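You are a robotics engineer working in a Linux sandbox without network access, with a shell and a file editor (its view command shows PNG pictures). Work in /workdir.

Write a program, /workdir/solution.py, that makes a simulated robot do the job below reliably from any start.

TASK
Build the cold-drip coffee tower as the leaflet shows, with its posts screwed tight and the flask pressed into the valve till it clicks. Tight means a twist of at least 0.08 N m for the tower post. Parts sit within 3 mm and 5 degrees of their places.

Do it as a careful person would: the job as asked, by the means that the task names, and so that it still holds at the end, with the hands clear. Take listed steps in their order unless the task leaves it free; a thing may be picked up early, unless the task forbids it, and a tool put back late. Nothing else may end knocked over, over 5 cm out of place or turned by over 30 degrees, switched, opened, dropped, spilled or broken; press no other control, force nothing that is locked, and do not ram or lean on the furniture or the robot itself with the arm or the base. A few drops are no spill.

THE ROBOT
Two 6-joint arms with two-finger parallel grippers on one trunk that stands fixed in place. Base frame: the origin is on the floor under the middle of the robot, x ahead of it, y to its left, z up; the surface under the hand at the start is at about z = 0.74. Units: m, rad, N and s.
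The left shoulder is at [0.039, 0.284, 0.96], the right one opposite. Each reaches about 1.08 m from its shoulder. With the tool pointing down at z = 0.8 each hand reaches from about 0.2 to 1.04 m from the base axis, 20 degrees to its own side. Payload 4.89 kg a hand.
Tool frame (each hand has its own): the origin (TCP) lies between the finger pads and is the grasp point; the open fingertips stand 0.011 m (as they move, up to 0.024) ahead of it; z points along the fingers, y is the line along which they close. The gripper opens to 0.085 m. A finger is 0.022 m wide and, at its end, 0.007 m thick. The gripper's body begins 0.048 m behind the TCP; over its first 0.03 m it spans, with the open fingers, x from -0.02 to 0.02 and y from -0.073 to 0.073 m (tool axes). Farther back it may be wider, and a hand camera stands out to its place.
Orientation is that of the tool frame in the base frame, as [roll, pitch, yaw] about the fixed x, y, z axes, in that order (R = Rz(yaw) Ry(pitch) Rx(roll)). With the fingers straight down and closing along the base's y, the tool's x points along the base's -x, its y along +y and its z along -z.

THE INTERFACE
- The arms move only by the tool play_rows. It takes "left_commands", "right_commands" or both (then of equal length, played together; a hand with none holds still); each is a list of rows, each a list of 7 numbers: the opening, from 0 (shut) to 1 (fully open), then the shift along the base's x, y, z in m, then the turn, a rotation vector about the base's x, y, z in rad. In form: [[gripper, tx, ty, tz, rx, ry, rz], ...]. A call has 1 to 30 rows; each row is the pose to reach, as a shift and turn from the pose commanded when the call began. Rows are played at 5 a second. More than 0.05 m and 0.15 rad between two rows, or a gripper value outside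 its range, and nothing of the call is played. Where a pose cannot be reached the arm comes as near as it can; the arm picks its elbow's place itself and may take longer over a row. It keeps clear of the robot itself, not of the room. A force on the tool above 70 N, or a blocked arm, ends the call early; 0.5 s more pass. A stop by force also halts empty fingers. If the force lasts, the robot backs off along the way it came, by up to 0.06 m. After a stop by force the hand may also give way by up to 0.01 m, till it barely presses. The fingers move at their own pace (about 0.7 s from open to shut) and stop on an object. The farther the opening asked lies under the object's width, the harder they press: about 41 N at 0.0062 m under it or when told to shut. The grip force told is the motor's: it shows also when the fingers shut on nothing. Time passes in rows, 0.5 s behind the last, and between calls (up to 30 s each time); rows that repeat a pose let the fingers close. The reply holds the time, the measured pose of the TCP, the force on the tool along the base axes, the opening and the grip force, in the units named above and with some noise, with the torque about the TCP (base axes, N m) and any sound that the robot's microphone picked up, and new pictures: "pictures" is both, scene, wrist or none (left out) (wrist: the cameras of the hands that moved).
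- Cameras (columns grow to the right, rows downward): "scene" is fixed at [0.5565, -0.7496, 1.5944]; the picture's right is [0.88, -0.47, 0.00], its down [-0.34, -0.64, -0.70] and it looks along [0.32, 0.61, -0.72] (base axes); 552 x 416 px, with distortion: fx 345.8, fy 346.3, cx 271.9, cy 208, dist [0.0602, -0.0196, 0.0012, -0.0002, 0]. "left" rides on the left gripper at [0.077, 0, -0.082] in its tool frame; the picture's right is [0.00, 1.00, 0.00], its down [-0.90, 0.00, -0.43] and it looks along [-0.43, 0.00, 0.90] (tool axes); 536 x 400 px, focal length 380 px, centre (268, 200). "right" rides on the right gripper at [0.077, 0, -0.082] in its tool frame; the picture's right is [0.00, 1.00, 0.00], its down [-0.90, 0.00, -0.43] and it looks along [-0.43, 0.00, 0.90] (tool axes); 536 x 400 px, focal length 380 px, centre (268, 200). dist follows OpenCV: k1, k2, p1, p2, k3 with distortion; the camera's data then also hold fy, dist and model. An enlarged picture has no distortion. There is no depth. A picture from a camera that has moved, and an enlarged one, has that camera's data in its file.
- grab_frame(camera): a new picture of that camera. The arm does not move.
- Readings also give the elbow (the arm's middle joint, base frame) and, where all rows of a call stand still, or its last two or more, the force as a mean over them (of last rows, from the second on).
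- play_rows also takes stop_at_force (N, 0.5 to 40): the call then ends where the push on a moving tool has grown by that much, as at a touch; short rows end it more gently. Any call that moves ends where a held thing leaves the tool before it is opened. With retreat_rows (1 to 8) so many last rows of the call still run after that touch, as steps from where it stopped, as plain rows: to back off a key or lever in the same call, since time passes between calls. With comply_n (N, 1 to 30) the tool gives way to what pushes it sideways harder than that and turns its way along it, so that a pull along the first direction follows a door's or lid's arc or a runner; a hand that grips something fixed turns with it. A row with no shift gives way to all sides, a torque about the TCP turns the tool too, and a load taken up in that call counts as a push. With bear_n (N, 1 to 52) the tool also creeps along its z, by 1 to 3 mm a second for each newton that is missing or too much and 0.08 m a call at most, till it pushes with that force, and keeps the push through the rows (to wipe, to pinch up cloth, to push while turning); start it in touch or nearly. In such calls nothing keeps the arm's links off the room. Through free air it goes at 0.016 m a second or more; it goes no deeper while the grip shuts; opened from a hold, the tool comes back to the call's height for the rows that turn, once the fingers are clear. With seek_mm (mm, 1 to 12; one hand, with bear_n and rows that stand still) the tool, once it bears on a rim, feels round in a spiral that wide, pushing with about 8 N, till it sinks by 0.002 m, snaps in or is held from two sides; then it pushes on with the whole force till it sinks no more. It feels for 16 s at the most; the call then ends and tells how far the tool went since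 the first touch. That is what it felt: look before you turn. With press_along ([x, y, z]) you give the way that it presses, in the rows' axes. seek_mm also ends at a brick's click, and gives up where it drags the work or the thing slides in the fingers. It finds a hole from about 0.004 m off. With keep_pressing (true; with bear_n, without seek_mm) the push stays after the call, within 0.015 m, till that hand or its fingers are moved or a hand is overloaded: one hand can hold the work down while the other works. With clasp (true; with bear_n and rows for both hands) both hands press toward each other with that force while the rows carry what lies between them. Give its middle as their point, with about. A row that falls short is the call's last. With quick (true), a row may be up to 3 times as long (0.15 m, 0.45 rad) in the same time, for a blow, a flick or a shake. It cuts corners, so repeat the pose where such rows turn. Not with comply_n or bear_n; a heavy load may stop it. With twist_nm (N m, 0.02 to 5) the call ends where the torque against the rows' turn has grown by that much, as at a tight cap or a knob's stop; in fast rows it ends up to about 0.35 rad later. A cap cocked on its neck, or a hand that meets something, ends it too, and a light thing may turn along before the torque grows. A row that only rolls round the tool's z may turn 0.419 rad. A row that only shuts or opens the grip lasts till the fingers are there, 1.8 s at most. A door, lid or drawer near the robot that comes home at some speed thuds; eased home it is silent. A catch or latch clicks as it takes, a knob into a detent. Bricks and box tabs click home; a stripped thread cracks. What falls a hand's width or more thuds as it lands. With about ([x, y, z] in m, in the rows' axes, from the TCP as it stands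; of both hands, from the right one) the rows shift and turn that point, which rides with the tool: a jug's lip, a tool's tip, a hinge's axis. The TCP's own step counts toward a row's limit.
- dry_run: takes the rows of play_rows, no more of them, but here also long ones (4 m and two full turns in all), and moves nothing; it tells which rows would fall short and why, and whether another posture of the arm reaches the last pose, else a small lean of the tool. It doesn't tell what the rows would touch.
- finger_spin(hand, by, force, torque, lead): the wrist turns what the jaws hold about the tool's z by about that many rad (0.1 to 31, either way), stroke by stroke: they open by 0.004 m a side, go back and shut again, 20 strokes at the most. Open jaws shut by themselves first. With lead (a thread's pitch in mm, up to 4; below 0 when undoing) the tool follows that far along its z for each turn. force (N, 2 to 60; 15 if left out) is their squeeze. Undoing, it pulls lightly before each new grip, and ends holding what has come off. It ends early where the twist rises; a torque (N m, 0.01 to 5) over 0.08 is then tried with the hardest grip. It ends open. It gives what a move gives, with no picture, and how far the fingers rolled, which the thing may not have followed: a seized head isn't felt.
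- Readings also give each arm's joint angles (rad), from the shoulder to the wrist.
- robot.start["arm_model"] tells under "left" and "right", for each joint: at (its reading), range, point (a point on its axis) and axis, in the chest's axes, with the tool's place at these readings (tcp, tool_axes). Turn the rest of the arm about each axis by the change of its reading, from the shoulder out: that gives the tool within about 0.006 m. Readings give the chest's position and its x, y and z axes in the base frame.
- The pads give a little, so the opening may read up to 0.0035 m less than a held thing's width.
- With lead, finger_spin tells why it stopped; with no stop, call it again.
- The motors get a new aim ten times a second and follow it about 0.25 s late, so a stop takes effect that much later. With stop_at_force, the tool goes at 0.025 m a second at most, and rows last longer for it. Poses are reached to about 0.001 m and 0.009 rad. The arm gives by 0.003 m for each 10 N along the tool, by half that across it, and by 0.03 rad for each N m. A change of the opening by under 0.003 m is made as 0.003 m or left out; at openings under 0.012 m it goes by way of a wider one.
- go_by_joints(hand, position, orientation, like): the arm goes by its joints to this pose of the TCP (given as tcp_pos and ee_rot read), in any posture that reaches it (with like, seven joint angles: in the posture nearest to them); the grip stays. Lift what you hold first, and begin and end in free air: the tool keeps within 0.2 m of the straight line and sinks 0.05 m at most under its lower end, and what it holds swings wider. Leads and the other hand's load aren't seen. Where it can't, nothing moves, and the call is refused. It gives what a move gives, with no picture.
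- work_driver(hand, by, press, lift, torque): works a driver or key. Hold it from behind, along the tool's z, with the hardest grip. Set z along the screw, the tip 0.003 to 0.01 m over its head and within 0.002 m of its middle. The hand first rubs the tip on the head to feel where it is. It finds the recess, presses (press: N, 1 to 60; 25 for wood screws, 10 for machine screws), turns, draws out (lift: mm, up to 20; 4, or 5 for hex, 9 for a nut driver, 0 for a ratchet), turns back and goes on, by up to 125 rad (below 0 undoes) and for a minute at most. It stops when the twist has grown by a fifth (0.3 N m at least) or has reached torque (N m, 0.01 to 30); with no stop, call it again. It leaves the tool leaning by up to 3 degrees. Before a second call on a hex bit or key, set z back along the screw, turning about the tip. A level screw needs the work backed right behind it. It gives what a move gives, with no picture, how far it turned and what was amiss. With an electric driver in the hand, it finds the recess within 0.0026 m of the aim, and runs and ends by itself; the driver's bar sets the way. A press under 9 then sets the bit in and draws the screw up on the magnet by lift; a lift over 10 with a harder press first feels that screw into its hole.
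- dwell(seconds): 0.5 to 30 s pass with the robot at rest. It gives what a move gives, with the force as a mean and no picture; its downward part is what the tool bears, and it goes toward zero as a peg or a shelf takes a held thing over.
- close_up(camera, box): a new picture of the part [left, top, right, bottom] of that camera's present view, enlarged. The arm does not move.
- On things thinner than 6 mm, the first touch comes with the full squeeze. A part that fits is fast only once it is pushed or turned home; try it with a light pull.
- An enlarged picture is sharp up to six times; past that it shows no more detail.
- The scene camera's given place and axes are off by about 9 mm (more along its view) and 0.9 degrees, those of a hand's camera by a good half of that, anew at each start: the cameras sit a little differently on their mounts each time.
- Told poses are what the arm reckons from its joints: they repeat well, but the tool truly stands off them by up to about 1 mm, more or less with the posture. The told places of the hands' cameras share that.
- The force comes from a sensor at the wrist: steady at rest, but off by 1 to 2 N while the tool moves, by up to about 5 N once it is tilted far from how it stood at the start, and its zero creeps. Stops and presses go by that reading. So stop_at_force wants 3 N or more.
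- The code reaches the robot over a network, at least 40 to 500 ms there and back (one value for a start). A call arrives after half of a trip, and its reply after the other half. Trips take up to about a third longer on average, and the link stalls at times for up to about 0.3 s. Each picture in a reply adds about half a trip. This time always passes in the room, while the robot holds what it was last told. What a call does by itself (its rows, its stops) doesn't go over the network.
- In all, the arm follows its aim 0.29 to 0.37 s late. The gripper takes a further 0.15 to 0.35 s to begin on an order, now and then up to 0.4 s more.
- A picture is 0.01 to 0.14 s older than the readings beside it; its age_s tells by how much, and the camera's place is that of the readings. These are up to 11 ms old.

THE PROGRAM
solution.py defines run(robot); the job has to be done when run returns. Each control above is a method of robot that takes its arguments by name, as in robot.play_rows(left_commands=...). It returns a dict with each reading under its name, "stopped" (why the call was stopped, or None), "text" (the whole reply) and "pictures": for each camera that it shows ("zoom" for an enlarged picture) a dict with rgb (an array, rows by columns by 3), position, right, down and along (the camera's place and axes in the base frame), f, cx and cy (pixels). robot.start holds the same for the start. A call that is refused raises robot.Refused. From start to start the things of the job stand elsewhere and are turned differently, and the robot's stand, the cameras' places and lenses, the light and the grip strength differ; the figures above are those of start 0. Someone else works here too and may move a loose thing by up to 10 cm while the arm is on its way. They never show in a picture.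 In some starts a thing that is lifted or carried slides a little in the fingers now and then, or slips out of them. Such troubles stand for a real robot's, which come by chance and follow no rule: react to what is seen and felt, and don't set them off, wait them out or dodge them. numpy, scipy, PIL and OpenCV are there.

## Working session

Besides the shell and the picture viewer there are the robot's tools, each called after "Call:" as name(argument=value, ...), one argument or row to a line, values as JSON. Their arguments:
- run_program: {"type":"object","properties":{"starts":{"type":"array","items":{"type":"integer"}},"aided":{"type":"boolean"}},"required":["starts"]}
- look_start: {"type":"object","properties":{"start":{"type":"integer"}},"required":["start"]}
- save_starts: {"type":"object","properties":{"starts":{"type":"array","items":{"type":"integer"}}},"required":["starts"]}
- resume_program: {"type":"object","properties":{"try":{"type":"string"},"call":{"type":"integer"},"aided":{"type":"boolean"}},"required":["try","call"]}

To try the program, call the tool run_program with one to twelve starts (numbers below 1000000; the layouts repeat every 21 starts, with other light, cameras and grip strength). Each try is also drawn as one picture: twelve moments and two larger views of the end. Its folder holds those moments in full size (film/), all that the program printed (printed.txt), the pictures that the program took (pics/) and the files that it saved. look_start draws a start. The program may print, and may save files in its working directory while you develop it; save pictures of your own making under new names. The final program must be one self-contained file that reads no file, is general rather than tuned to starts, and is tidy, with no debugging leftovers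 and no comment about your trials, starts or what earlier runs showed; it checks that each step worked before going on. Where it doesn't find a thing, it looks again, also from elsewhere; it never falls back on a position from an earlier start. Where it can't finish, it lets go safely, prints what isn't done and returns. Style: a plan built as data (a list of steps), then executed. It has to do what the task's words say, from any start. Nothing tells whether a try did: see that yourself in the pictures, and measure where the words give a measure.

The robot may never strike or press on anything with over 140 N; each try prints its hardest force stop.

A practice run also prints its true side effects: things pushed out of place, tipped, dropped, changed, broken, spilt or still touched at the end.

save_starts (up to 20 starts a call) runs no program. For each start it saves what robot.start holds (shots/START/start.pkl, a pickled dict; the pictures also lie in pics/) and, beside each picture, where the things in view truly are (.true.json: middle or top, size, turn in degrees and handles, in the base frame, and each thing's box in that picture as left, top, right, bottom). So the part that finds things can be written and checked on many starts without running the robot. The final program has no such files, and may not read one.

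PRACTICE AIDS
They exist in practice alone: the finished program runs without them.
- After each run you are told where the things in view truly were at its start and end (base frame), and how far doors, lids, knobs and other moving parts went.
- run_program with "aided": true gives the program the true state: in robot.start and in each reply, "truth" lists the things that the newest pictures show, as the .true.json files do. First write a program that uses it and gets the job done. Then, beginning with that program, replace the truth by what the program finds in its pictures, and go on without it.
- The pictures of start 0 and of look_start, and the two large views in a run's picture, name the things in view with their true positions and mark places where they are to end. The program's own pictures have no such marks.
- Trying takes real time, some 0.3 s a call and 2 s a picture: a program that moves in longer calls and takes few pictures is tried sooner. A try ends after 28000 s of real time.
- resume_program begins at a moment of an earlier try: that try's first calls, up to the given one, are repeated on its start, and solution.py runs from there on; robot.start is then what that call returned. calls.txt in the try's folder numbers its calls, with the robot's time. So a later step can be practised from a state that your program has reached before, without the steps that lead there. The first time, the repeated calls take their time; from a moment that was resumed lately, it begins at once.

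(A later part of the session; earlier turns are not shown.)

Call:
run_program(
  starts=[4,6,8,9,10,11,12,13],
  aided=true,
)

```text
start 4: the program ran to its end; ended at 1399 s after 486 calls; force stops 0; side effects: none; picture: runs/024_start4/film.png
truly, at the start (base frame, m): weighted tower base middle [0.795, 0.005, 0.752], turned -100.0 degrees; brass finial middle [0.951, -0.258, 0.751], turned 46.0 degrees; brass finial middle [0.844, -0.4, 0.751], turned 136.0 degrees; brass finial middle [0.88, -0.326, 0.751], turned 89.0 degrees; large cup holder middle [0.661, 0.255, 0.747], turned -90.0 degrees; small cup holder middle [0.675, 0.452, 0.747], turned 156.0 degrees; glass carafe middle [0.609, -0.141, 0.79], turned 164.0 degrees; china funnel middle [0.614, 0.087, 0.751], turned 37.0 degrees; grounds cup middle [0.637, -0.451, 0.789], turned -177.0 degrees; drip spreader middle [0.767, -0.17, 0.762], turned -26.0 degrees; drip valve middle [0.848, -0.261, 0.766], turned -40.0 degrees; flask lid middle [0.957, -0.072, 0.75], turned 172.0 degrees; tower post middle [0.931, 0.336, 0.894], turned -122.0 degrees; tower post middle [0.902, 0.289, 0.894], turned -122.0 degrees; tower post middle [0.873, 0.242, 0.894], turned -122.0 degrees; water flask middle [0.632, -0.312, 0.781], turned 115.0 degrees
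truly, at the end (base frame, m): weighted tower base middle [0.704, -0.01, 0.752], turned -108.0 degrees; brass finial middle [0.689, 0.062, 1.053], turned 72.0 degrees; brass finial middle [0.649, -0.06, 1.053], turned 164.0 degrees; brass finial middle [0.775, -0.033, 1.053], turned 91.0 degrees; large cup holder middle [0.722, -0.016, 0.899], turned -108.0 degrees; small cup holder middle [0.69, -0.023, 1.034], turned 132.0 degrees; glass carafe middle [0.705, -0.01, 0.808], turned 172.0 degrees; china funnel middle [0.705, -0.011, 0.861], turned 35.0 degrees; grounds cup middle [0.704, -0.01, 0.937], turned -139.0 degrees; drip spreader middle [0.703, -0.01, 0.983], turned -12.0 degrees; drip valve middle [0.704, -0.01, 1.043], turned -18.0 degrees; flask lid middle [0.704, -0.01, 1.176], turned -178.0 degrees; tower post middle [0.689, 0.062, 0.905], turned -144.0 degrees; tower post middle [0.775, -0.033, 0.905], turned -146.0 degrees; tower post middle [0.649, -0.06, 0.905], turned -137.0 degrees; water flask middle [0.704, -0.01, 1.112], turned 172.0 degrees
slide the large holder down the posts: the fingers did not close on the large holder

start 6: the program ran to its end; ended at 1369 s after 502 calls; force stops 0; side effects: none; picture: runs/024_start6/film.png
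truly, at the start (base frame, m): weighted tower base middle [0.76, 0.1, 0.752], turned -90.0 degrees; brass finial middle [0.931, 0.127, 0.751], turned -126.0 degrees; brass finial middle [0.84, 0.239, 0.751], turned 56.0 degrees; brass finial middle [0.62, 0.015, 0.751], turned -155.0 degrees; large cup holder middle [0.675, 0.318, 0.747], turned -22.0 degrees; small cup holder middle [0.648, 0.619, 0.747], turned 38.0 degrees; glass carafe middle [0.602, 0.135, 0.79], turned 78.0 degrees; china funnel middle [0.638, -0.24, 0.751], turned 7.0 degrees; grounds cup middle [0.622, -0.382, 0.789], turned 41.0 degrees; drip spreader middle [0.9, -0.118, 0.762], turned 68.0 degrees; drip valve middle [0.632, -0.137, 0.766], turned -7.0 degrees; flask lid middle [0.815, -0.118, 0.75], turned 69.0 degrees; tower post middle [0.891, 0.423, 0.894], turned -57.0 degrees; tower post middle [0.921, 0.377, 0.894], turned -57.0 degrees; tower post middle [0.95, 0.331, 0.894], turned -57.0 degrees; water flask middle [0.809, -0.38, 0.781], turned 102.0 degrees
truly, at the end (base frame, m): weighted tower base middle [0.691, -0.001, 0.752], turned -92.0 degrees; brass finial middle [0.765, -0.004, 1.053], turned -137.0 degrees; brass finial middle [0.656, 0.064, 1.053], turned 39.0 degrees; brass finial middle [0.652, -0.064, 1.053], turned -163.0 degrees; large cup holder middle [0.71, -0.002, 0.899], turned -92.0 degrees; small cup holder middle [0.682, 0.015, 1.034], turned 28.0 degrees; glass carafe middle [0.692, -0.002, 0.808], turned 70.0 degrees; grounds cup middle [0.692, -0.001, 0.937], turned 74.0 degrees; drip spreader middle [0.692, -0.001, 0.983], turned 80.0 degrees; drip valve middle [0.691, -0.001, 1.043], turned 2.0 degrees; flask lid middle [0.691, -0.001, 1.176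], turned 79.0 degrees; tower post middle [0.656, 0.064, 0.905], turned -81.0 degrees; tower post middle [0.765, -0.004, 0.905], turned -83.0 degrees; tower post middle [0.652, -0.064, 0.905], turned -89.0 degrees; water flask middle [0.691, -0.001, 1.112], turned -176.0 degrees

start 8: the program ran to its end; ended at 1459 s after 585 calls; force stops 0; side effects: none; picture: runs/024_start8/film.png
truly, at the start (base frame, m): weighted tower base middle [0.9, 0.033, 0.752], turned -76.0 degrees; brass finial middle [0.703, -0.18, 0.751], turned 120.0 degrees; brass finial middle [0.632, 0.037, 0.751], turned -27.0 degrees; brass finial middle [0.904, -0.218, 0.751], turned -123.0 degrees; large cup holder middle [0.656, 0.241, 0.747], turned 20.0 degrees; small cup holder middle [0.692, 0.498, 0.747], turned 137.0 degrees; glass carafe middle [0.613, -0.112, 0.79], turned -43.0 degrees; china funnel middle [0.641, -0.39, 0.751], turned -90.0 degrees; grounds cup middle [0.781, -0.479, 0.789], turned -167.0 degrees; drip spreader middle [0.726, -0.015, 0.762], turned 141.0 degrees; drip valve middle [0.925, -0.125, 0.766], turned 109.0 degrees; flask lid middle [0.914, -0.289, 0.75], turned 41.0 degrees; tower post middle [0.885, 0.37, 0.894], turned -97.0 degrees; tower post middle [0.878, 0.315, 0.894], turned -97.0 degrees; tower post middle [0.872, 0.261, 0.894], turned -97.0 degrees; water flask middle [0.622, -0.314, 0.781], turned -51.0 degrees
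truly, at the end (base frame, m): weighted tower base middle [0.671, 0.037, 0.752], turned -79.0 degrees; brass finial middle [0.744, 0.052, 1.053], turned 138.0 degrees; brass finial middle [0.647, -0.033, 1.053], turned -33.0 degrees; brass finial middle [0.623, 0.093, 1.053], turned -92.0 degrees; large cup holder middle [0.659, 0.051, 0.899], turned 41.0 degrees; small cup holder middle [0.659, 0.052, 1.034], turned 41.0 degrees; glass carafe middle [0.671, 0.038, 0.808], turned -34.0 degrees; china funnel middle [0.671, 0.038, 0.861], turned -54.0 degrees; grounds cup middle [0.672, 0.037, 0.937], turned -127.0 degrees; drip spreader middle [0.671, 0.037, 0.983], turned 147.0 degrees; drip valve middle [0.672, 0.038, 1.043], turned 124.0 degrees; flask lid middle [0.671, 0.038, 1.176], turned 65.0 degrees; tower post middle [0.647, -0.033, 0.905], turned -132.0 degrees; tower post middle [0.623, 0.093, 0.905], turned -117.0 degrees; tower post middle [0.744, 0.051, 0.905], turned -114.0 degrees; water flask middle [0.672, 0.038, 1.112], turned 64.0 degrees

start 9: the program ran to its end; ended at 1475 s after 488 calls; force stops 0; side effects: none; picture: runs/024_start9/film.png
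truly, at the start (base frame, m): weighted tower base middle [0.761, 0.124, 0.752], turned -86.0 degrees; brass finial middle [0.611, 0.003, 0.751], turned 36.0 degrees; brass finial middle [0.926, 0.1, 0.751], turned -169.0 degrees; brass finial middle [0.605, -0.29, 0.751], turned -53.0 degrees; large cup holder middle [0.771, 0.345, 0.747], turned 11.0 degrees; small cup holder middle [0.697, 0.553, 0.747], turned 39.0 degrees; glass carafe middle [0.708, -0.384, 0.79], turned 153.0 degrees; china funnel middle [0.634, -0.075, 0.751], turned -44.0 degrees; grounds cup middle [0.645, -0.207, 0.789], turned -16.0 degrees; drip spreader middle [0.925, -0.191, 0.762], turned -89.0 degrees; drip valve middle [0.831, -0.314, 0.766], turned -16.0 degrees; flask lid middle [0.734, -0.052, 0.75], turned -178.0 degrees; tower post middle [0.917, 0.456, 0.894], turned -80.0 degrees; tower post middle [0.926, 0.402, 0.894], turned -80.0 degrees; tower post middle [0.936, 0.348, 0.894], turned -80.0 degrees; water flask middle [0.891, 0.014, 0.781], turned 117.0 degrees
truly, at the end (base frame, m): weighted tower base middle [0.663, 0.08, 0.752], turned -89.0 degrees; brass finial middle [0.624, 0.144, 1.053], turned 63.0 degrees; brass finial middle [0.627, 0.015, 1.053], turned 127.0 degrees; brass finial middle [0.737, 0.082, 1.053], turned -25.0 degrees; large cup holder middle [0.653, 0.097, 0.899], turned 31.0 degrees; small cup holder middle [0.653, 0.096, 1.034], turned 31.0 degrees; glass carafe middle [0.663, 0.081, 0.808], turned -167.0 degrees; china funnel middle [0.663, 0.08, 0.861], turned -34.0 degrees; grounds cup middle [0.662, 0.081, 0.937], turned 6.0 degrees; drip spreader middle [0.663, 0.081, 0.983], turned -65.0 degrees; drip valve middle [0.663, 0.08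, 1.043], turned 16.0 degrees; flask lid middle [0.663, 0.08, 1.176], turned -175.0 degrees; tower post middle [0.627, 0.015, 0.905], turned -114.0 degrees; tower post middle [0.624, 0.144, 0.905], turned -93.0 degrees; tower post middle [0.737, 0.082, 0.905], turned -91.0 degrees; water flask middle [0.663, 0.08, 1.112], turned 142.0 degrees

start 10: the program ran to its end; ended at 719 s after 182 calls; force stops 0; side effects: none; picture: runs/024_start10/film.png
truly, at the start (base frame, m): weighted tower base middle [0.878, -0.028, 0.752], turned -6.0 degrees; brass finial middle [0.745, -0.139, 0.751], turned -47.0 degrees; brass finial middle [0.739, -0.451, 0.751], turned -3.0 degrees; brass finial middle [0.717, -0.015, 0.751], turned 105.0 degrees; large cup holder middle [0.693, 0.173, 0.747], turned -93.0 degrees; small cup holder middle [0.694, 0.441, 0.747], turned -69.0 degrees; glass carafe middle [0.636, -0.315, 0.79], turned 149.0 degrees; china funnel middle [0.875, -0.23, 0.751], turned -89.0 degrees; grounds cup middle [0.672, -0.183, 0.789], turned 26.0 degrees; drip spreader middle [0.894, -0.384, 0.762], turned 32.0 degrees; drip valve middle [0.593, -0.17, 0.766], turned -59.0 degrees; flask lid middle [0.662, -0.437, 0.75], turned -154.0 degrees; tower post middle [0.862, 0.366, 0.894], turned -65.0 degrees; tower post middle [0.885, 0.316, 0.894], turned -65.0 degrees; tower post middle [0.909, 0.267, 0.894], turned -65.0 degrees; water flask middle [0.779, -0.338, 0.808], turned -104.0 degrees
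truly, at the end (base frame, m): weighted tower base middle [0.705, -0.002, 0.752], turned 5.0 degrees; brass finial middle [0.745, -0.139, 0.751], turned -47.0 degrees; brass finial middle [0.739, -0.451, 0.751], turned -3.0 degrees; brass finial middle [0.775, -0.215, 0.751], turned 88.0 degrees; large cup holder middle [0.693, 0.173, 0.747], turned -93.0 degrees; small cup holder middle [0.694, 0.441, 0.747], turned -69.0 degrees; glass carafe middle [0.706, -0.002, 0.808], turned 173.0 degrees; china funnel middle [0.875, -0.23, 0.751], turned -89.0 degrees; grounds cup middle [0.672, -0.183, 0.789], turned 26.0 degrees; drip spreader middle [0.894, -0.384, 0.762], turned 32.0 degrees; drip valve middle [0.593, -0.17, 0.766], turned -59.0 degrees; flask lid middle [0.662, -0.437, 0.75], turned -154.0 degrees; tower post middle [0.645, -0.045, 0.905], turned -100.0 degrees; tower post middle [0.699, 0.071, 0.905], turned -88.0 degrees; tower post middle [0.772, -0.034, 0.905], turned -87.0 degrees; water flask middle [0.779, -0.338, 0.808], turned -104.0 degrees
put the carafe in the recess: the carafe has slid too far in the fingers
while getting clear: no place to put the carafe down
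while getting clear: no place to put the carafe down
not done: put the carafe in the recess; put the funnel on the carafe; slide the large holder down the posts; put the cup in the large holder; lay the spreader in the cup; put the small holder on the posts; cap the first post; cap the second post; cap the third post; put the valve in the small holder; press the flask into the valve till it clicks; put the lid on the flask; move the hands clear

start 11: the program ran to its end; ended at 1583 s after 512 calls; force stops 0; side effects: none; picture: runs/024_start11/film.png
truly, at the start (base frame, m): weighted tower base middle [0.868, 0.009, 0.752], turned 87.0 degrees; brass finial middle [0.658, -0.468, 0.751], turned -73.0 degrees; brass finial middle [0.72, -0.114, 0.751], turned 134.0 degrees; brass finial middle [0.702, -0.056, 0.751], turned -78.0 degrees; large cup holder middle [0.662, 0.253, 0.747], turned -102.0 degrees; small cup holder middle [0.749, 0.487, 0.747], turned -4.0 degrees; glass carafe middle [0.61, -0.097, 0.79], turned 144.0 degrees; china funnel middle [0.63, -0.24, 0.751], turned 109.0 degrees; grounds cup middle [0.911, -0.379, 0.789], turned 134.0 degrees; drip spreader middle [0.726, -0.268, 0.762], turned 161.0 degrees; drip valve middle [0.87, -0.198, 0.766], turned 142.0 degrees; flask lid middle [0.889, -0.285, 0.75], turned -177.0 degrees; tower post middle [0.941, 0.318, 0.894], turned -117.0 degrees; tower post middle [0.916, 0.269, 0.894], turned -117.0 degrees; tower post middle [0.892, 0.22, 0.894], turned -117.0 degrees; water flask middle [0.726, -0.373, 0.808], turned -83.0 degrees
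truly, at the end (base frame, m): weighted tower base middle [0.661, 0.06, 0.752], turned 83.0 degrees; brass finial middle [0.706, 0.119, 1.053], turned -30.0 degrees; brass finial middle [0.69, -0.009, 1.053], turned 142.0 degrees; brass finial middle [0.588, 0.069, 1.053], turned -68.0 degrees; large cup holder middle [0.668, 0.043, 0.899], turned -157.0 degrees; small cup holder middle [0.673, 0.074, 1.034], turned -37.0 degrees; glass carafe middle [0.662, 0.06, 0.808], turned 148.0 degrees; china funnel middle [0.661, 0.06, 0.861], turned 151.0 degrees; grounds cup middle [0.661, 0.06, 0.937], turned 168.0 degrees; drip spreader middle [0.662, 0.06, 0.983], turned -174.0 degrees; drip valve middle [0.661, 0.059, 1.043], turned 163.0 degrees; flask lid middle [0.661, 0.06, 1.176], turned -151.0 degrees; tower post middle [0.69, -0.008, 0.905], turned -144.0 degrees; tower post middle [0.588, 0.069, 0.905], turned -127.0 degrees; tower post middle [0.706, 0.119, 0.905], turned -125.0 degrees; water flask middle [0.661, 0.059, 1.112], turned -50.0 degrees
lay the spreader in the cup: the spreader slipped out of the fingers
put the valve in the small holder: the valve slipped out of the fingers

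start 12: the program ran to its end; ended at 1530 s after 493 calls; force stops 0; side effects: none; picture: runs/024_start12/film.png
truly, at the start (base frame, m): weighted tower base middle [0.77, -0.109, 0.752], turned 3.0 degrees; brass finial middle [0.769, -0.32, 0.751], turned 177.0 degrees; brass finial middle [0.602, -0.095, 0.751], turned 94.0 degrees; brass finial middle [0.706, -0.295, 0.751], turned -71.0 degrees; large cup holder middle [0.618, 0.167, 0.747], turned 119.0 degrees; small cup holder middle [0.691, 0.375, 0.747], turned 8.0 degrees; glass carafe middle [0.597, -0.022, 0.79], turned -13.0 degrees; china funnel middle [0.648, -0.386, 0.751], turned -99.0 degrees; grounds cup middle [0.933, -0.474, 0.789], turned 115.0 degrees; drip spreader middle [0.921, -0.21, 0.762], turned -60.0 degrees; drip valve middle [0.826, -0.516, 0.766], turned 105.0 degrees; flask lid middle [0.658, -0.542, 0.75], turned 168.0 degrees; tower post middle [0.898, 0.275, 0.894], turned -118.0 degrees; tower post middle [0.872, 0.226, 0.894], turned -118.0 degrees; tower post middle [0.846, 0.178, 0.894], turned -118.0 degrees; water flask middle [0.588, -0.242, 0.781], turned -111.0 degrees
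truly, at the end (base frame, m): weighted tower base middle [0.707, -0.01, 0.752], turned 5.0 degrees; brass finial middle [0.646, -0.052, 1.053], turned -158.0 degrees; brass finial middle [0.774, -0.041, 1.053], turned 57.0 degrees; brass finial middle [0.7, 0.064, 1.053], turned -50.0 degrees; large cup holder middle [0.692, -0.021, 0.899], turned 125.0 degrees; small cup holder middle [0.705, 0.009, 1.034], turned 5.0 degrees; glass carafe middle [0.707, -0.01, 0.808], turned -10.0 degrees; grounds cup middle [0.707, -0.011, 0.937], turned 152.0 degrees; drip spreader middle [0.707, -0.01, 0.983], turned -41.0 degrees; drip valve middle [0.706, -0.009, 1.043], turned 141.0 degrees; flask lid middle [0.706, -0.009, 1.176], turned -145.0 degrees; tower post middle [0.774, -0.041, 0.905], turned -137.0 degrees; tower post middle [0.646, -0.052, 0.905], turned -129.0 degrees; tower post middle [0.7, 0.064, 0.905], turned -122.0 degrees; water flask middle [0.706, -0.009, 1.112], turned -124.0 degrees

start 13: the program ran to its end; ended at 1896 s after 835 calls; force stops 0; side effects: drip lower on the floor; picture: runs/024_start13/film.png
truly, at the start (base frame, m): weighted tower base middle [0.844, -0.135, 0.752], turned -104.0 degrees; brass finial middle [0.598, -0.155, 0.751], turned 50.0 degrees; brass finial middle [0.907, -0.504, 0.751], turned -179.0 degrees; brass finial middle [0.672, -0.211, 0.751], turned -93.0 degrees; large cup holder middle [0.659, 0.126, 0.747], turned 10.0 degrees; small cup holder middle [0.749, 0.329, 0.747], turned 37.0 degrees; glass carafe middle [0.651, -0.075, 0.79], turned -22.0 degrees; china funnel middle [0.773, -0.505, 0.751], turned -44.0 degrees; grounds cup middle [0.656, -0.498, 0.789], turned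 -140.0 degrees; drip spreader middle [0.65, -0.37, 0.762], turned 50.0 degrees; drip valve middle [0.669, -0.271, 0.766], turned -7.0 degrees; flask lid middle [0.75, -0.349, 0.75], turned -118.0 degrees; tower post middle [0.85, 0.146, 0.894], turned -88.0 degrees; tower post middle [0.852, 0.091, 0.894], turned -88.0 degrees; tower post middle [0.854, 0.036, 0.894], turned -88.0 degrees; water flask middle [0.866, -0.377, 0.808], turned -59.0 degrees
truly, at the end (base frame, m): weighted tower base middle [0.726, -0.065, 0.752], turned -94.0 degrees; brass finial middle [0.598, -0.156, 0.751], turned 50.0 degrees; brass finial middle [0.907, -0.504, 0.751], turned -179.0 degrees; brass finial middle [0.672, -0.211, 0.751], turned -93.0 degrees; small cup holder middle [0.749, 0.329, 0.747], turned 37.0 degrees; glass carafe middle [0.726, -0.065, 0.808], turned -10.0 degrees; china funnel middle [0.726, -0.065, 0.861], turned 2.0 degrees; grounds cup middle [0.656, -0.498, 0.789], turned -140.0 degrees; drip spreader middle [0.65, -0.37, 0.762], turned 50.0 degrees; drip valve middle [0.669, -0.271, 0.766], turned -7.0 degrees; flask lid middle [0.75, -0.349, 0.75], turned -118.0 degrees; tower post middle [0.685, -0.126, 0.905], turned -100.0 degrees; tower post middle [0.694, 0.002, 0.905], turned -88.0 degrees; tower post middle [0.8, -0.071, 0.905], turned -87.0 degrees; water flask middle [0.866, -0.377, 0.808], turned -59.0 degrees
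slide the large holder down the posts: the tower is not where it was
slide the large holder down the posts: the large holder is not where it was
slide the large holder down the posts: the large holder is nowhere in view
slide the large holder down the posts: the large holder is nowhere in view
slide the large holder down the posts: the large holder is nowhere in view
slide the large holder down the posts: the large holder is nowhere in view
slide the large holder down the posts: the large holder is nowhere in view
not done: slide the large holder down the posts; put the cup in the large holder; lay the spreader in the cup; put the small holder on the posts; cap the first post; cap the second post; cap the third post; put the valve in the small holder; press the flask into the valve till it clicks; put the lid on the flask; move the hands clear
```

```bash
cd /workdir; sed -n '/== step 8/,$p' runs/024_start10/log.txt | cut -c1-230 | head -40; echo; sed -n '/== step 10/,$p' runs/024_start13/log.txt | cut -c1-230 | head -50
```

```text
167/40 == step 8 put the carafe in the recess t 666.50 cpu 65 MB 284
167/40 take carafe right tilt 0.00 under
170/41 locate carafe [0.1 -0.1 -0.0] tilt 0.00 0.62 0.61 merit 0.62
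173/41   width 46.80 force [-0.1 0.4 1.4]
174/42     true-est *caraf [-0.2  0.2  0.1] t0
174/42   stands 0.51 [0.2 0.1 -0.0] 0.51 0.18 0.32 0.16 0.25
177/43     true-est *caraf [ 0.  -0.2  0.5] t0
177/43   hold was 0.56 scan 0:0.42 0:0.42 9:0.23 11:0.24 16:0.30 19:0.19 24:0.21 27:0.19
177/43   swung 0.53
177/43   SLID [-0.8 8.2 1.7] [-0.0 -5.7 -0.0]
177/43 TROUBLE the carafe has slid too far in the fingers 

217/50 == step 10 slide the large holder down the posts t 762.80 cpu 70 MB 295
217/50 take large holder right tilt 25.00 under
219/51 locate large holder [-0.9 -0.5 -0.0] tilt 0.00 0.98 0.97 merit 0.98
222/51   width 28.10 force [-0.7 -0.8 -0.9]
223/52     true-est *large [-0.1  0.2  0. ] t0
223/52   stands 0.88 [0.0 -0.2 -0.0] 0.88 0.88 0.23 0.33 0.27
226/53     true-est base [-0.7  2.3 -0. ] t0 post [-1.3  2.6 -0. ] t0 post [ 0.7  2.2 -0. ] t0 *large [0.3 0.3 0.4] t0
226/53   hold was 0.87 scan -0:0.88 4:0.43 8:0.47 12:0.45 16:0.51 20:0.51 24:0.50 28:0.51
226/53   swung 0.92
226/53   tower [0.0 0.0] 0.00 support 0.00 0
226/53   bearer [0.0 0.0] merit 0.00 0
230/53   lower False [-0.2 -0.5 167.2] push [0.0 -0.4 0.2]
232/53   lower True [-0.6 0.1 133.0] push [-0.7 -0.1 0.3]
234/53   lower True [-0.8 0.2 129.4] push [-0.7 -0.4 0.9]
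236/53   lower True [-0.6 0.3 126.8] push [-0.5 -0.4 0.2]
238/53   lower True [-0.4 0.6 126.3] push [0.0 -0.2 2.8]
241/54     true-est base [49.3 -9.7 79. ] t11 post [23.7 -5.4 69. ] t11 post [21.7 -4.8 70. ] t11 post [21.5 -3.8 90. ] t11 *large [-0.2 -0.  -3.4] t2 caraf [40.3 -8.7 78. ] t11 funne [31.3 -6.7 77.5] t11
241/54   hold was 0.87 scan 2:0.46 3:0.42 8:0.53 12:0.51 16:0.55 20:0.52 24:0.52 28:0.50
241/54   swung 0.90
241/54   SLID [0.7 -0.2 -2.9] [0.0 -2.4 0.0]
241/54   tower [0.0 0.0] 0.00 support 0.00 0
241/54   bearer [0.0 0.0] merit 0.00 0
245/54   lower True [0.1 -0.4 202.1] push [0.4 -0.6 15.1]
249/54   lower False [0.5 -0.8 164.9] push [0.2 -0.2 -0.1]
251/54   lower False [0.1 -0.9 124.5] push [0.4 -0.2 0.3]
253/54   lower False [0.2 -0.2 85.0] push [0.1 0.1 -0.2]
255/54   lower True [-0.2 -0.4 77.8] push [0.6 2.5 1.6]
258/54   lower True [-0.4 0.4 76.3] push [-1.1 2.5 2.0]
261/54   lower True [-0.7 0.4 76.3] push [-0.5 2.2 2.2]
264/54   lower True [-1.0 0.6 76.5] push [-1.5 -0.8 2.0]
267/54   lower True [-0.7 1.2 76.6] push [0.2 0.6 1.6]
269/54   lower True [-0.3 1.3 76.3] push [-0.2 2.1 2.5]
272/54   lower True [-0.5 1.1 76.3] push [0.3 -0.1 2.3]
276/54   lower True [-0.3 0.2 76.3] push [-0.7 -0.4 1.8]
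278/54   lower True [-0.6 0.3 76.1] push [0.1 -0.3 2.9]
282/54   lower True [0.2 -0.5 76.5] push [-0.2 0.2 1.7]
284/54   lower True [0.3 -0.1 75.8] push [-1.5 1.5 1.6]
287/54   lower True [0.2 0.1 75.8] push [-1.4 1.4 2.6]
290/54   lower True [-0.7 0.4 75.7] push [-0.2 -0.8 2.5]
294/54   lower True [0.1 0.1 76.5] push [-1.2 0.6 0.3]
297/54   lower True [-0.3 0.3 76.5] push [1.0 0.5 1.8]
299/54   lower True [0.1 0.4 76.1] push [-0.5 1.1 2.0]
303/54   lower True [-0.4 -0.3 77.3] push [-0.1 -0.4 0.0]
305/54   lower True [-0.4 -0.3 77.2] push [-1.1 -0.4 1.9]
307/54   lower True [-0.7 -0.3 76.9] push [-0.9 -0.3 1.8]
309/54   lower True [-0.6 -0.3 76.9] push [-2.0 -1.0 2.0]
312/54   lower True [-1.1 -0.7 76.9] push [0.4 0.3 2.4]
316/54   lower True [-0.3 -0.9 77.8] push [-0.8 0.8 1.8]
318/54   lower True [-0.3 -0.9 77.8] push [-0.9 0.6 1.9]
320/54   lower True [-0.3 -0.9 77.8] push [-0.7 0.7 2.2]
```

```bash
cd /workdir; ls runs/024_start13/fit05[0-5]* runs/024_start10/fit04[1-3]* runs/024_start4/fit05*; rm -f v/a.png; python3 - <<'E'
import cv2,glob,numpy as np
fs=[sorted(glob.glob('runs/024_start13/fit0%d*'%k))[i] for k,i in ((50,0),(53,0),(54,0))]+sorted(glob.glob('runs/024_start10/fit04[23]*'))+sorted(glob.glob('runs/024_start12/fit*'))[0:0]
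ims=[cv2.imread(f) for f in fs]; ims+= [ims[0]*0]*(6-len(ims))
cv2.imwrite('v/a.png',np.vstack([np.hstack(ims[:3]),np.hstack(ims[3:6])]))
E
grep -h -A12 "== step 10" runs/024_start{4,6,8,9,11,12}/log.txt | grep -E "take|tower|bearer" | cut -c1-120
```

```text
runs/024_start10/fit041_023.jpg
runs/024_start10/fit042_024.jpg
runs/024_start10/fit043_025.jpg
runs/024_start13/fit050_038.jpg
runs/024_start13/fit051_039.jpg
runs/024_start13/fit052_040.jpg
runs/024_start13/fit053_041.jpg
runs/024_start13/fit053_042.jpg
runs/024_start13/fit053_043.jpg
runs/024_start13/fit054_044.jpg
runs/024_start13/fit054_045.jpg
runs/024_start13/fit054_046.jpg
runs/024_start13/fit055_047.jpg
runs/024_start13/fit055_048.jpg
runs/024_start13/fit055_049.jpg
runs/024_start4/fit050_038.jpg
runs/024_start4/fit051_039.jpg
runs/024_start4/fit056_040.jpg
runs/024_start4/fit057_041.jpg
runs/024_start4/fit058_042.jpg
runs/024_start4/fit059_043.jpg
runs/024_start4/fit059_044.jpg
runs/024_start4/fit059_045.jpg
219/50 take large holder left tilt 25.00 under
236/56 take large holder right tilt 25.00 under
246/59   tower [0.0 0.0] 0.00 support 0.00 0
246/59   bearer [0.0 0.0] merit 0.00 0
230/52 take large holder left tilt 25.00 under
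240/55   tower [17.3 -0.4] 0.15 support 0.12 17
240/55   bearer [0.1 0.6] merit 0.00 4
236/53 take large holder left tilt 25.00 under
247/56   tower [0.0 0.0] 0.00 support 0.00 0
247/56   bearer [0.0 0.0] merit 0.00 0
225/51 take large holder left tilt 25.00 under
235/54   tower [0.0 0.0] 0.00 support 0.00 0
235/54   bearer [0.0 0.0] merit 0.00 0
228/51 take large holder left tilt 25.00 under
217/50 take large holder left tilt 25.00 under
227/53   tower [0.0 0.0] 0.00 support 0.00 0
227/53   bearer [0.0 0.0] merit 0.00 0
```

View /workdir/v/a.png

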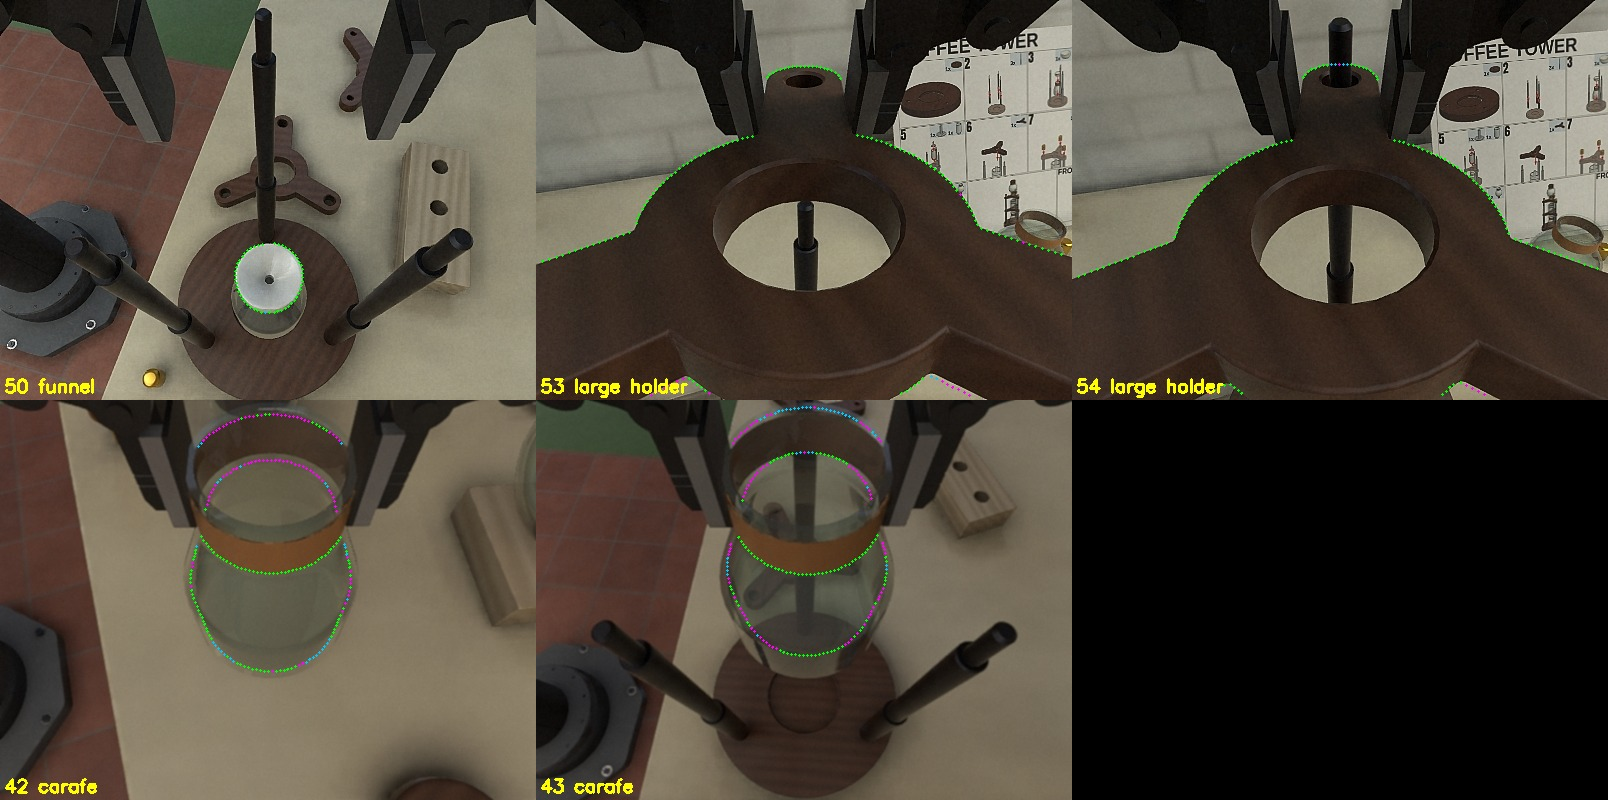

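```bash
cd /workdir; awk '$1>=224 && $1<=242' runs/024_start13/trace.txt | cut -c1-200; for s in 4 6 8 9 11 12; do echo S$s; sed -n '/== step 10/,/== step 11/p' runs/024_start$s/log.txt | grep -E "lower|true-est" | tail -14 | cut -c1-150; done
```

```text
224 t780 r play_r 5 [ 0.  0. 32.] p [702.1  92.7 799.7] F [ 0.1 -1.1 -1.7] T [0.12, -0.08, 0.05] w28.1 
225 t785 r play_r 20 [  30.  -158.3  326.3] p [ 731.8  -65.6 1126.2] F [-0.2 -0.5 -1.7] T [0.04, -0.08, 0.02] w28.1 
226 t786 r play_r 1 [0. 0. 0.] p [ 731.9  -65.5 1126. ] F [-0.2 -0.6 -2. ] T [0.05, -0.12, 0.02] w28.1 
227 t788 r play_r 2 [ 0.   0.  -0.4] p [ 731.9  -65.5 1125.8] F [ 0.  -0.4 -1.9] T [0.04, -0.07, 0.02] w28.1 
228 t789 r play_r 3 [ 0.  0. -0.] p [ 731.9  -65.5 1125.8] F [-0.2 -0.4 -2. ] T [0.03, -0.1, 0.01] w28.1 
229 t792 r play_r 11 [  0.   0. -40.] p [ 731.8  -65.8 1086. ] F [ 0.1 -0.8 -1.9] T [0.09, -0.08, 0.05] w28.1 
230 t794 r play_r 3 [-0. -0. -0.] p [ 731.7  -65.9 1086.1] F [ 0.  -0.7 -1.8] T [0.07, -0.08, 0.05] w28.1 
231 t796 r play_r 11 [  0.   0. -40.] p [ 731.1  -65.4 1052.7] F [-1.  -0.5 -2.2] T [0.09, -0.17, 0.0] w28.1 {'stopped': "stopped in row 11 (right hand): the force on the tool changed by as much as wa
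232 t798 r play_r 3 [-0. -0. -1.] p [ 731.3  -65.3 1051.9] F [-0.6 -0.6 -1.9] T [0.09, -0.14, 0.02] w28.1 
233 t799 r play_r 11 [  0.   0. -40.] p [ 731.1  -65.3 1049.6] F [-1.2 -0.6 -1.9] T [0.07, -0.13, -0.08] w28.1 {'stopped': "stopped in row 3 (right hand): the force on the tool changed by as much as w
234 t800 r play_r 3 [-0. -0. -1.] p [ 731.1  -65.3 1048.3] F [-0.6 -0.9 -0.8] T [0.09, -0.12, -0.05] w28.1 
235 t802 r play_r 11 [  0.   0. -40.] p [ 731.2  -65.4 1045.5] F [-0.2 -0.6 -2.4] T [0.09, -0.21, -0.03] w28.1 {'stopped': "stopped in row 3 (right hand): the force on the tool changed by as much as w
236 t803 r play_r 3 [-0. -0. -1.] p [ 731.3  -65.4 1045.6] F [-0.4 -0.8 -1.6] T [0.08, -0.18, -0.02] w28.1 
237 t804 r play_r 11 [  0.   0. -40.] p [ 731.4  -65.3 1045.2] F [ 0.1  0.  -1.3] T [0.04, -0.18, -0.1] w28.1 {'stopped': "stopped in row 3 (right hand): the force on the tool changed by as much as wa
238 t805 r play_r 3 [-0. -0. -1.] p [ 731.4  -65.2 1045.2] F [ 0.1 -0.6  2. ] T [0.04, 0.04, -0.08] w28.1 
239 t807 r play_r 3 [0. 0. 3.] p [ 731.5  -65.3 1045.3] F [-1.2 -0.2 -6.5] T [0.11, -0.12, -0.19] w28.1 
240 t810 r play_r 12 [ 0.  0. 86.] p [ 731.8  -65.7 1132.9] F [ -0.4  -1.1 -16.8] T [0.09, -0.2, 0.05] w28.1 
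241 t811 r play_r 1 [0. 0. 0.] p [ 731.8  -65.7 1132.7] F [ -0.3  -0.9 -16.8] T [0.08, -0.15, 0.04] w28.1 
242 t813 r play_r 2 [ 0.9 -0.4 -2. ] p [ 733.3  -65.7 1130.7] F [ -0.1  -0.6 -16.7] T [-0.01, -0.16, 0.01] w28.1 
S4
236/56     true-est [19.1 0.5 -0.5] true tilt 0
243/58     true-est *large [ 0.9  0.  -0. ] t0
246/59     true-est *large [ 0.8 -0.2  0.2] t0
250/59   lower False [0.0 0.2 167.0] push [-0.3 0.1 0.1]
252/59   lower False [-0.9 0.2 127.3] push [0.3 -0.1 0.3]
254/59   lower False [-0.2 0.4 87.0] push [0.1 -0.1 0.5]
256/59   lower False [-0.5 0.2 47.6] push [0.1 -0.1 0.3]
258/59   lower False [-0.3 0.3 7.8] push [-0.2 0.6 0.5]
260/59   lower True [-0.7 0.3 -0.1] push [0.0 -0.1 3.0]
S6
237/54     true-est *large [0.5 0.6 0.1] t0
240/55     true-est *large [0.5 0.1 0. ] t1
244/55   lower False [-0.3 -0.2 167.7] push [-0.3 -0.2 0.3]
246/55   lower False [-0.5 0.0 127.9] push [0.3 0.4 0.6]
248/55   lower False [-0.3 0.1 88.3] push [-0.4 -0.0 0.2]
250/55   lower False [-0.1 -0.1 48.4] push [0.1 0.3 0.5]
252/55   lower False [-0.3 -0.2 7.5] push [-0.3 0.2 0.3]
254/55   lower True [-0.1 -0.2 -0.2] push [-0.1 0.2 2.8]
S8
244/55     true-est *large [0.1 0.7 0. ] t0
247/56     true-est *large [ 0.2  1.  -0. ] t0
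251/56   lower False [0.3 -0.2 168.4] push [0.2 -0.6 -0.2]
253/56   lower True [-0.6 -0.1 133.3] push [-0.5 0.2 -0.5]
255/56   lower True [-0.8 -0.6 112.3] push [-2.5 1.8 -0.4]
258/56   lower False [-1.1 -0.1 71.5] push [-0.2 -0.2 -0.1]
260/56   lower False [-1.0 -0.3 31.4] push [0.2 -0.1 0.0]
262/56   lower False [-0.9 -0.5 8.0] push [0.1 -0.1 0.3]
264/56   lower True [-0.7 -0.2 0.1] push [-2.2 1.4 2.6]
S9
232/53     true-est *large [-0.1 -0.6  0.2] t0
235/54     true-est *large [ 0.7 -0.  -0.3] t0
239/54   lower False [-0.6 0.5 168.1] push [-0.2 -0.2 0.0]
241/54   lower True [-0.9 0.2 133.6] push [-0.4 -0.0 0.9]
243/54   lower False [-0.9 0.5 93.2] push [-0.6 -0.3 0.7]
245/54   lower False [-0.6 0.5 53.4] push [-0.6 0.1 0.2]
247/54   lower True [-0.7 0.5 45.0] push [-0.9 0.2 -0.4]
249/54   lower False [-0.9 0.4 8.3] push [-0.5 -0.8 -1.0]
251/54   lower True [-0.8 0.6 6.6] push [-0.3 0.4 0.2]
253/54   lower True [-0.6 0.1 0.4] push [-2.2 2.0 2.7]
S11
235/53     true-est *large [-0.  -0.1  0.1] t0
238/54     true-est *large [ 0.  -0.7 -1.2] t2
240/55     true-est *large [0.3 0.3 0.7] t0
244/55   lower False [-0.1 0.2 168.0] push [-0.4 -0.3 0.4]
246/55   lower False [-0.1 -0.3 127.7] push [-0.1 -0.2 0.6]
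248/55   lower False [-0.4 -0.2 87.5] push [0.6 -1.1 0.2]
251/55   lower False [-0.4 -0.8 48.2] push [-0.5 -0.5 -0.0]
253/55   lower False [-0.1 -0.6 7.6] push [-0.8 -0.4 0.5]
255/55   lower True [-0.1 -0.4 -0.7] push [-0.6 0.2 2.8]
S12
224/52     true-est *large [ 0.6 -0.  -0. ] t0
227/53     true-est *large [ 1.2 -0.5 -0. ] t0
231/53   lower False [0.2 -0.2 168.4] push [0.4 0.4 0.7]
233/53   lower False [-0.3 -0.1 128.5] push [0.3 0.0 0.2]
235/53   lower False [0.1 0.0 88.6] push [0.1 -0.2 0.6]
237/53   lower False [-0.0 -0.4 48.2] push [-0.1 0.4 1.0]
239/53   lower False [0.1 -0.1 8.8] push [-0.2 0.2 0.8]
241/53   lower True [0.3 -0.1 -0.7] push [0.4 0.6 3.5]
```

```bash
cd /workdir; sed -n '/== step 6/,/== step 10/p' runs/024_start13/log.txt | cut -c1-170 | grep -v -E "stands|width|hold was" ; sed -n 1,3p runs/024_start13/log.txt | cut -c1-200;  awk '$1>=205 && $1<=217' runs/024_start13/trace.txt | cut -c1-150
```

```text
133/35 == step 6 stand the third post in its hole t 515.70 cpu 60 MB 295
133/35 take post left tilt 12.00 over
135/36     true-est base [-2.6  2.   0. ] t0 post [-3.2  1.6  0. ] t0 post [-2.1  1.9  0. ] t0
135/36 locate post [0.3 0.1 -0.0] tilt 0.00 0.95 0.94 merit 0.95
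139/37     true-est base [-2.6  2.   0. ] t0 *post [-0.6  1.3 -0.5] t0 post [-3.2  1.6  0. ] t0 post [-2.1  1.9  0. ] t0
142/38     true-est base [-2.6  2.   0. ] t0 *post [-0.2  1.   0.3] t0 post [-3.2  1.6  0. ] t0 post [-2.1  1.9  0. ] t0
142/38   tower [-0.4 0.8] 0.50 support 0.89 203
146/38   gauge [0.3 -0.1 0.2]
150/38   lower True [0.1 -0.9 0.2] push [-1.3 -3.2 0.3]
153/38   lower True [-0.4 -1.1 -0.2] push [-2.5 -1.4 2.7]
157/39     true-est post [-2.2 -0.1  0. ] t0 post [-1.9  0.5  0. ] t0
157/39 confirm post [-0.1 -1.6 -0.0] merit 0.90 0.86 64
157/39 == step 7 screw the third post tight t 561.00 cpu 62 MB 295
160/39 screwed left the twist at the wrist rose to the torque asked for 18.80 [-2.6 -1.8 -4.2]
163/40     true-est base [-2.2 -0.8  0. ] t0 post [-2.5 -0.9  0. ] t0 post [-3.2 -1.1  0. ] t0 post [-2.9 -0.5  0. ] t0
163/40   tower [-1.5 -2.5] 0.21 support 0.74 463
163/40 == step 8 put the carafe in the recess t 644.40 cpu 63 MB 295
163/40 take carafe left tilt 0.00 under
165/41     true-est post [-1.1  1.8  0. ] t0 post [-1.4  1.4  0. ] t0 post [-1.4  1.7  0. ] t0
165/41 locate carafe [0.1 0.2 -0.0] tilt 0.00 0.63 0.63 merit 0.63
169/42     true-est post [-1.1  1.8  0. ] t0 post [-1.4  1.4  0. ] t0 post [-1.4  1.7  0. ] t0 *caraf [-1.1 -0.1 -0. ] t0
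173/43     true-est post [-1.1  1.8  0. ] t0 post [-1.4  1.4  0. ] t0 post [-1.4  1.7  0. ] t0 *caraf [0.7 0.8 0.2] t0
173/43   tower [-0.9 0.5] -0.14 support 0.66 356
177/44     true-est *caraf [ 0.7  0.2 -0.3] t0
177/44   tower [-0.1 0.2] -0.09 support 0.64 366
181/44   lower False [0.6 -0.3 16.1] push [-0.1 0.1 0.4]
183/44   lower False [0.6 -0.4 8.2] push [-0.3 0.8 0.2]
185/44   lower True [0.3 -0.3 3.4] push [0.0 -0.1 -0.6]
187/44   lower True [0.6 -0.4 0.1] push [-0.0 0.1 2.5]
191/45 confirm carafe [1.3 -0.1 0.0] merit 0.54 0.28 86
191/45 == step 9 put the funnel on the carafe t 704.90 cpu 67 MB 295
191/45 take funnel right tilt 0.00 under
194/46 locate funnel [0.9 0.2 -0.0] tilt 0.00 0.97 0.97 merit 0.97
198/47     true-est *funne [ 0.4 -0.5 -0. ] t0
201/48     true-est *funne [ 0.3 -0.6 -0. ] t1
201/48   tower [0.1 0.4] 0.37 support 0.66 426
201/48   bearer [1.0 -0.7] merit 0.57 83
205/49     true-est *funne [-0.3 -0.6 -0.1] t1
205/49   tower [-0.1 0.1] 0.01 support 0.66 451
205/49   bearer [0.7 -0.5] merit 0.63 103
209/49   lower False [-0.2 0.9 18.0] push [0.1 0.1 0.2]
211/49   lower False [-0.3 0.8 7.9] push [0.1 -0.1 -0.0]
213/49   lower True [0.1 0.9 -0.4] push [-0.0 0.4 2.9]
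217/50 confirm funnel [0.9 -0.6 -0.0] merit 0.98 0.98 51
217/50 == step 10 slide the large holder down the posts t 762.80 cpu 70 MB 295
0/0 == step 0 find the parts t 0.00 cpu 1 MB 101
50/20 mounts [-1.8 0.6 5.9] [0.3 0.0 -1.1] [('flask', [0.866, -0.378]), ('block', [0.866, -0.378])]
50/20 == step 1 set the base in its place t 128.50 cpu 33 MB 295
205 t742 r play_r 1 [0. 0. 0.] p [692.4 -55.6 932.8] F [-0.1 -0.6 -0.9] T [0.11, -0.02, 0.01] w53.6 
206 t744 r play_r 2 [-0.4  0.3  0.6] p [691.9 -54.9 933.6] F [ 0.  -0.5 -1.3] T [0.08, -0.02, -0.01] w53.6 
207 t745 r play_r 3 [ 0.  0. -0.] p [691.9 -54.9 933.6] F [-0.2 -0.5 -1.4] T [0.09, -0.03, -0.01] w53.6 
208 t748 r play_r 11 [  0.   0. -40.] p [691.4 -55.3 893.1] F [ 0.3 -0.4 -1.1] T [0.06, 0.03, 0.0] w53.6 
209 t749 r play_r 3 [-0. -0. -0.] p [691.4 -55.3 893.2] F [ 0.   0.  -1.1] T [0.01, -0.01, 0.0] w53.6 
210 t751 r play_r 3 [  0.   0. -10.] p [691.4 -55.3 883.2] F [ 0.2 -0.5 -1.2] T [0.08, 0.01, 0.01] w53.6 
211 t752 r play_r 3 [-0. -0. -0.] p [691.3 -55.4 883.1] F [-0.1 -0.5 -1.1] T [0.08, -0.03, 0.01] w53.6 
212 t754 r play_r 7 [  0.    0.  -12.9] p [691.6 -55.2 874.9] F [ 0.   0.2 -0.2] T [0.0, 0.0, -0.01] w53.6 {'stopped': "stopped in row 7 (right hand):
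213 t755 r play_r 3 [-0. -0. -1.] p [691.6 -55.2 874.8] F [ 0.  -0.1  1.9] T [-0.02, -0.04, -0.01] w53.6 
214 t757 r play_r 3 [0.  0.  0.7] p [691.6 -55.3 874.8] F [ 0.4 -0.1 -0.2] T [0.02, 0.03, -0.01] w53.6 
215 t758 r play_r 2 [0. 0. 0.] p [691.6 -55.2 874.9] F [ 0.1 -0.4 -0.6] T [0.06, 0.0, 0.0] w62.3 
216 t762 r play_r 15 [-1.000e-01 -8.000e-01  2.158e+02] p [ 691.3  -56.1 1090. ] F [ 0.3 -0.1 -1.1] T [0.03, 0.02, -0.02] w62.3 
217 t763 r play_r 1 [0. 0. 0.] p [ 691.4  -56.1 1089.8] F [ 0.3 -0.4 -1.4] T [0.07, 0.02, -0.02] w62.3 
```

```bash
cd /workdir; python3 - <<'E'
import pickle,numpy as np
np.set_printoptions(suppress=True,precision=1,linewidth=200)
for k in range(48,55):
    d=pickle.load(open('runs/024_start13/view%03d.pkl'%k,'rb'))
    print(k,[(x['name'][-4:],x['centre'][:2],x['yaw']) for x in d['truth'] if 'post' in x['name'] or 'base' in x['name']])
    print('   ',*[(n,(p[:2]*1000).round(1).tolist(),round(float(np.degrees(np.arctan2(R[1,0],R[0,0]))),1)) for n,p,R,s in d['things'] if n in('base','post')])
E
awk '$1>=218 && $1<=226' runs/024_start13/trace.txt | cut -c1-150; ls runs/024_start13/film | head -20
```

```text
48 [('base', [0.691, -0.055], -104.0), ('post', [0.639, -0.108], -109.0), ('post', [0.67, 0.016], -97.0), ('post', [0.762, -0.073], -96.0)]
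    ('base', [690.7, -55.8], -14.3) ('post', [638.9, -108.8], -81.0) ('post', [670.7, 15.4], -79.8) ('post', [762.4, -74.2], -79.8)
49 [('base', [0.691, -0.055], -104.0), ('post', [0.639, -0.108], -109.0), ('post', [0.67, 0.016], -97.0), ('post', [0.762, -0.073], -96.0)]
    ('base', [690.8, -55.5], -14.0) ('post', [639.4, -108.7], -80.7) ('post', [670.4, 15.7], -79.4) ('post', [762.6, -73.3], -79.4)
50 [('base', [0.691, -0.055], -104.0), ('post', [0.639, -0.108], -109.0), ('post', [0.67, 0.016], -97.0), ('post', [0.762, -0.073], -96.0)]
    ('base', [690.7, -55.3], -14.0) ('post', [639.3, -108.6], -80.7) ('post', [670.3, 15.8], -79.4) ('post', [762.5, -73.2], -79.4)
51 [('base', [0.691, -0.055], -104.0), ('post', [0.639, -0.108], -109.0), ('post', [0.67, 0.016], -97.0), ('post', [0.762, -0.073], -96.0)]
    ('base', [690.7, -55.3], -14.0) ('post', [639.3, -108.6], -80.7) ('post', [670.3, 15.8], -79.4) ('post', [762.5, -73.2], -79.4)
52 [('base', [0.691, -0.055], -104.0), ('post', [0.639, -0.108], -109.0), ('post', [0.67, 0.016], -97.0), ('post', [0.762, -0.073], -96.0)]
    ('base', [690.7, -55.3], -14.0) ('post', [639.3, -108.6], -80.7) ('post', [670.3, 15.8], -79.4) ('post', [762.5, -73.2], -79.4)
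53 [('base', [0.69, -0.053], -105.0), ('post', [0.638, -0.106], -111.0), ('post', [0.671, 0.018], -99.0), ('post', [0.762, -0.073], -98.0)]
    ('base', [690.7, -55.3], -14.0) ('post', [639.3, -108.6], -80.7) ('post', [670.3, 15.8], -79.4) ('post', [762.5, -73.2], -79.4)
54 [('base', [0.74, -0.065], -103.0), ('post', [0.663, -0.114], -108.0), ('post', [0.692, 0.011], -97.0), ('post', [0.784, -0.077], -96.0)]
    ('base', [690.7, -55.3], -14.0) ('post', [639.3, -108.6], -80.7) ('post', [670.3, 15.8], -79.4) ('post', [762.5, -73.2], -79.4)
218 t769 r play_r 23 [ -20.6  160.9 -249.6] p [670.7 104.3 840.5] F [-0.3 -1.1 -1. ] T [0.13, -0.1, 0.07] w43.5 
219 t770 r play_r 1 [0. 0. 0.] p [670.9 104.4 840.2] F [-0.4 -0.5 -1. ] T [0.06, -0.1, 0.04] w43.5 
220 t771 r play_r 2 [-0.9 -0.6 -0. ] p [670.  103.9 840.5] F [-0.1 -1.1 -1.3] T [0.13, -0.09, 0.06] w43.5 
221 t775 r play_r 16 [ 31.8 -11.5 -72.5] p [701.4  92.7 767.8] F [-0.3 -1.3 -1.2] T [0.16, -0.1, 0.07] w43.5 
222 t777 r play_r 2 [0. 0. 0.] p [702.   93.1 768.1] F [-0.7 -0.8 -0.9] T [0.13, -0.15, 0.09] w28.1 
223 t778 r play_r 1 [0. 0. 0.] p [702.   93.2 768.1] F [-0.5 -1.  -0.8] T [0.1, -0.17, 0.06] w28.1 
224 t780 r play_r 5 [ 0.  0. 32.] p [702.1  92.7 799.7] F [ 0.1 -1.1 -1.7] T [0.12, -0.08, 0.05] w28.1 
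225 t785 r play_r 20 [  30.  -158.3  326.3] p [ 731.8  -65.6 1126.2] F [-0.2 -0.5 -1.7] T [0.04, -0.08, 0.02] w28.1 
226 t786 r play_r 1 [0. 0. 0.] p [ 731.9  -65.5 1126. ] F [-0.2 -0.6 -2. ] T [0.05, -0.12, 0.02] w28.1 
00_0s.png
01_41s.png
02_89s.png
03_128s.png
04_205s.png
05_350s.png
06_640s.png
07_884s.png
08_1206s.png
09_1414s.png
10_1660s.png
11_1896s.png
```

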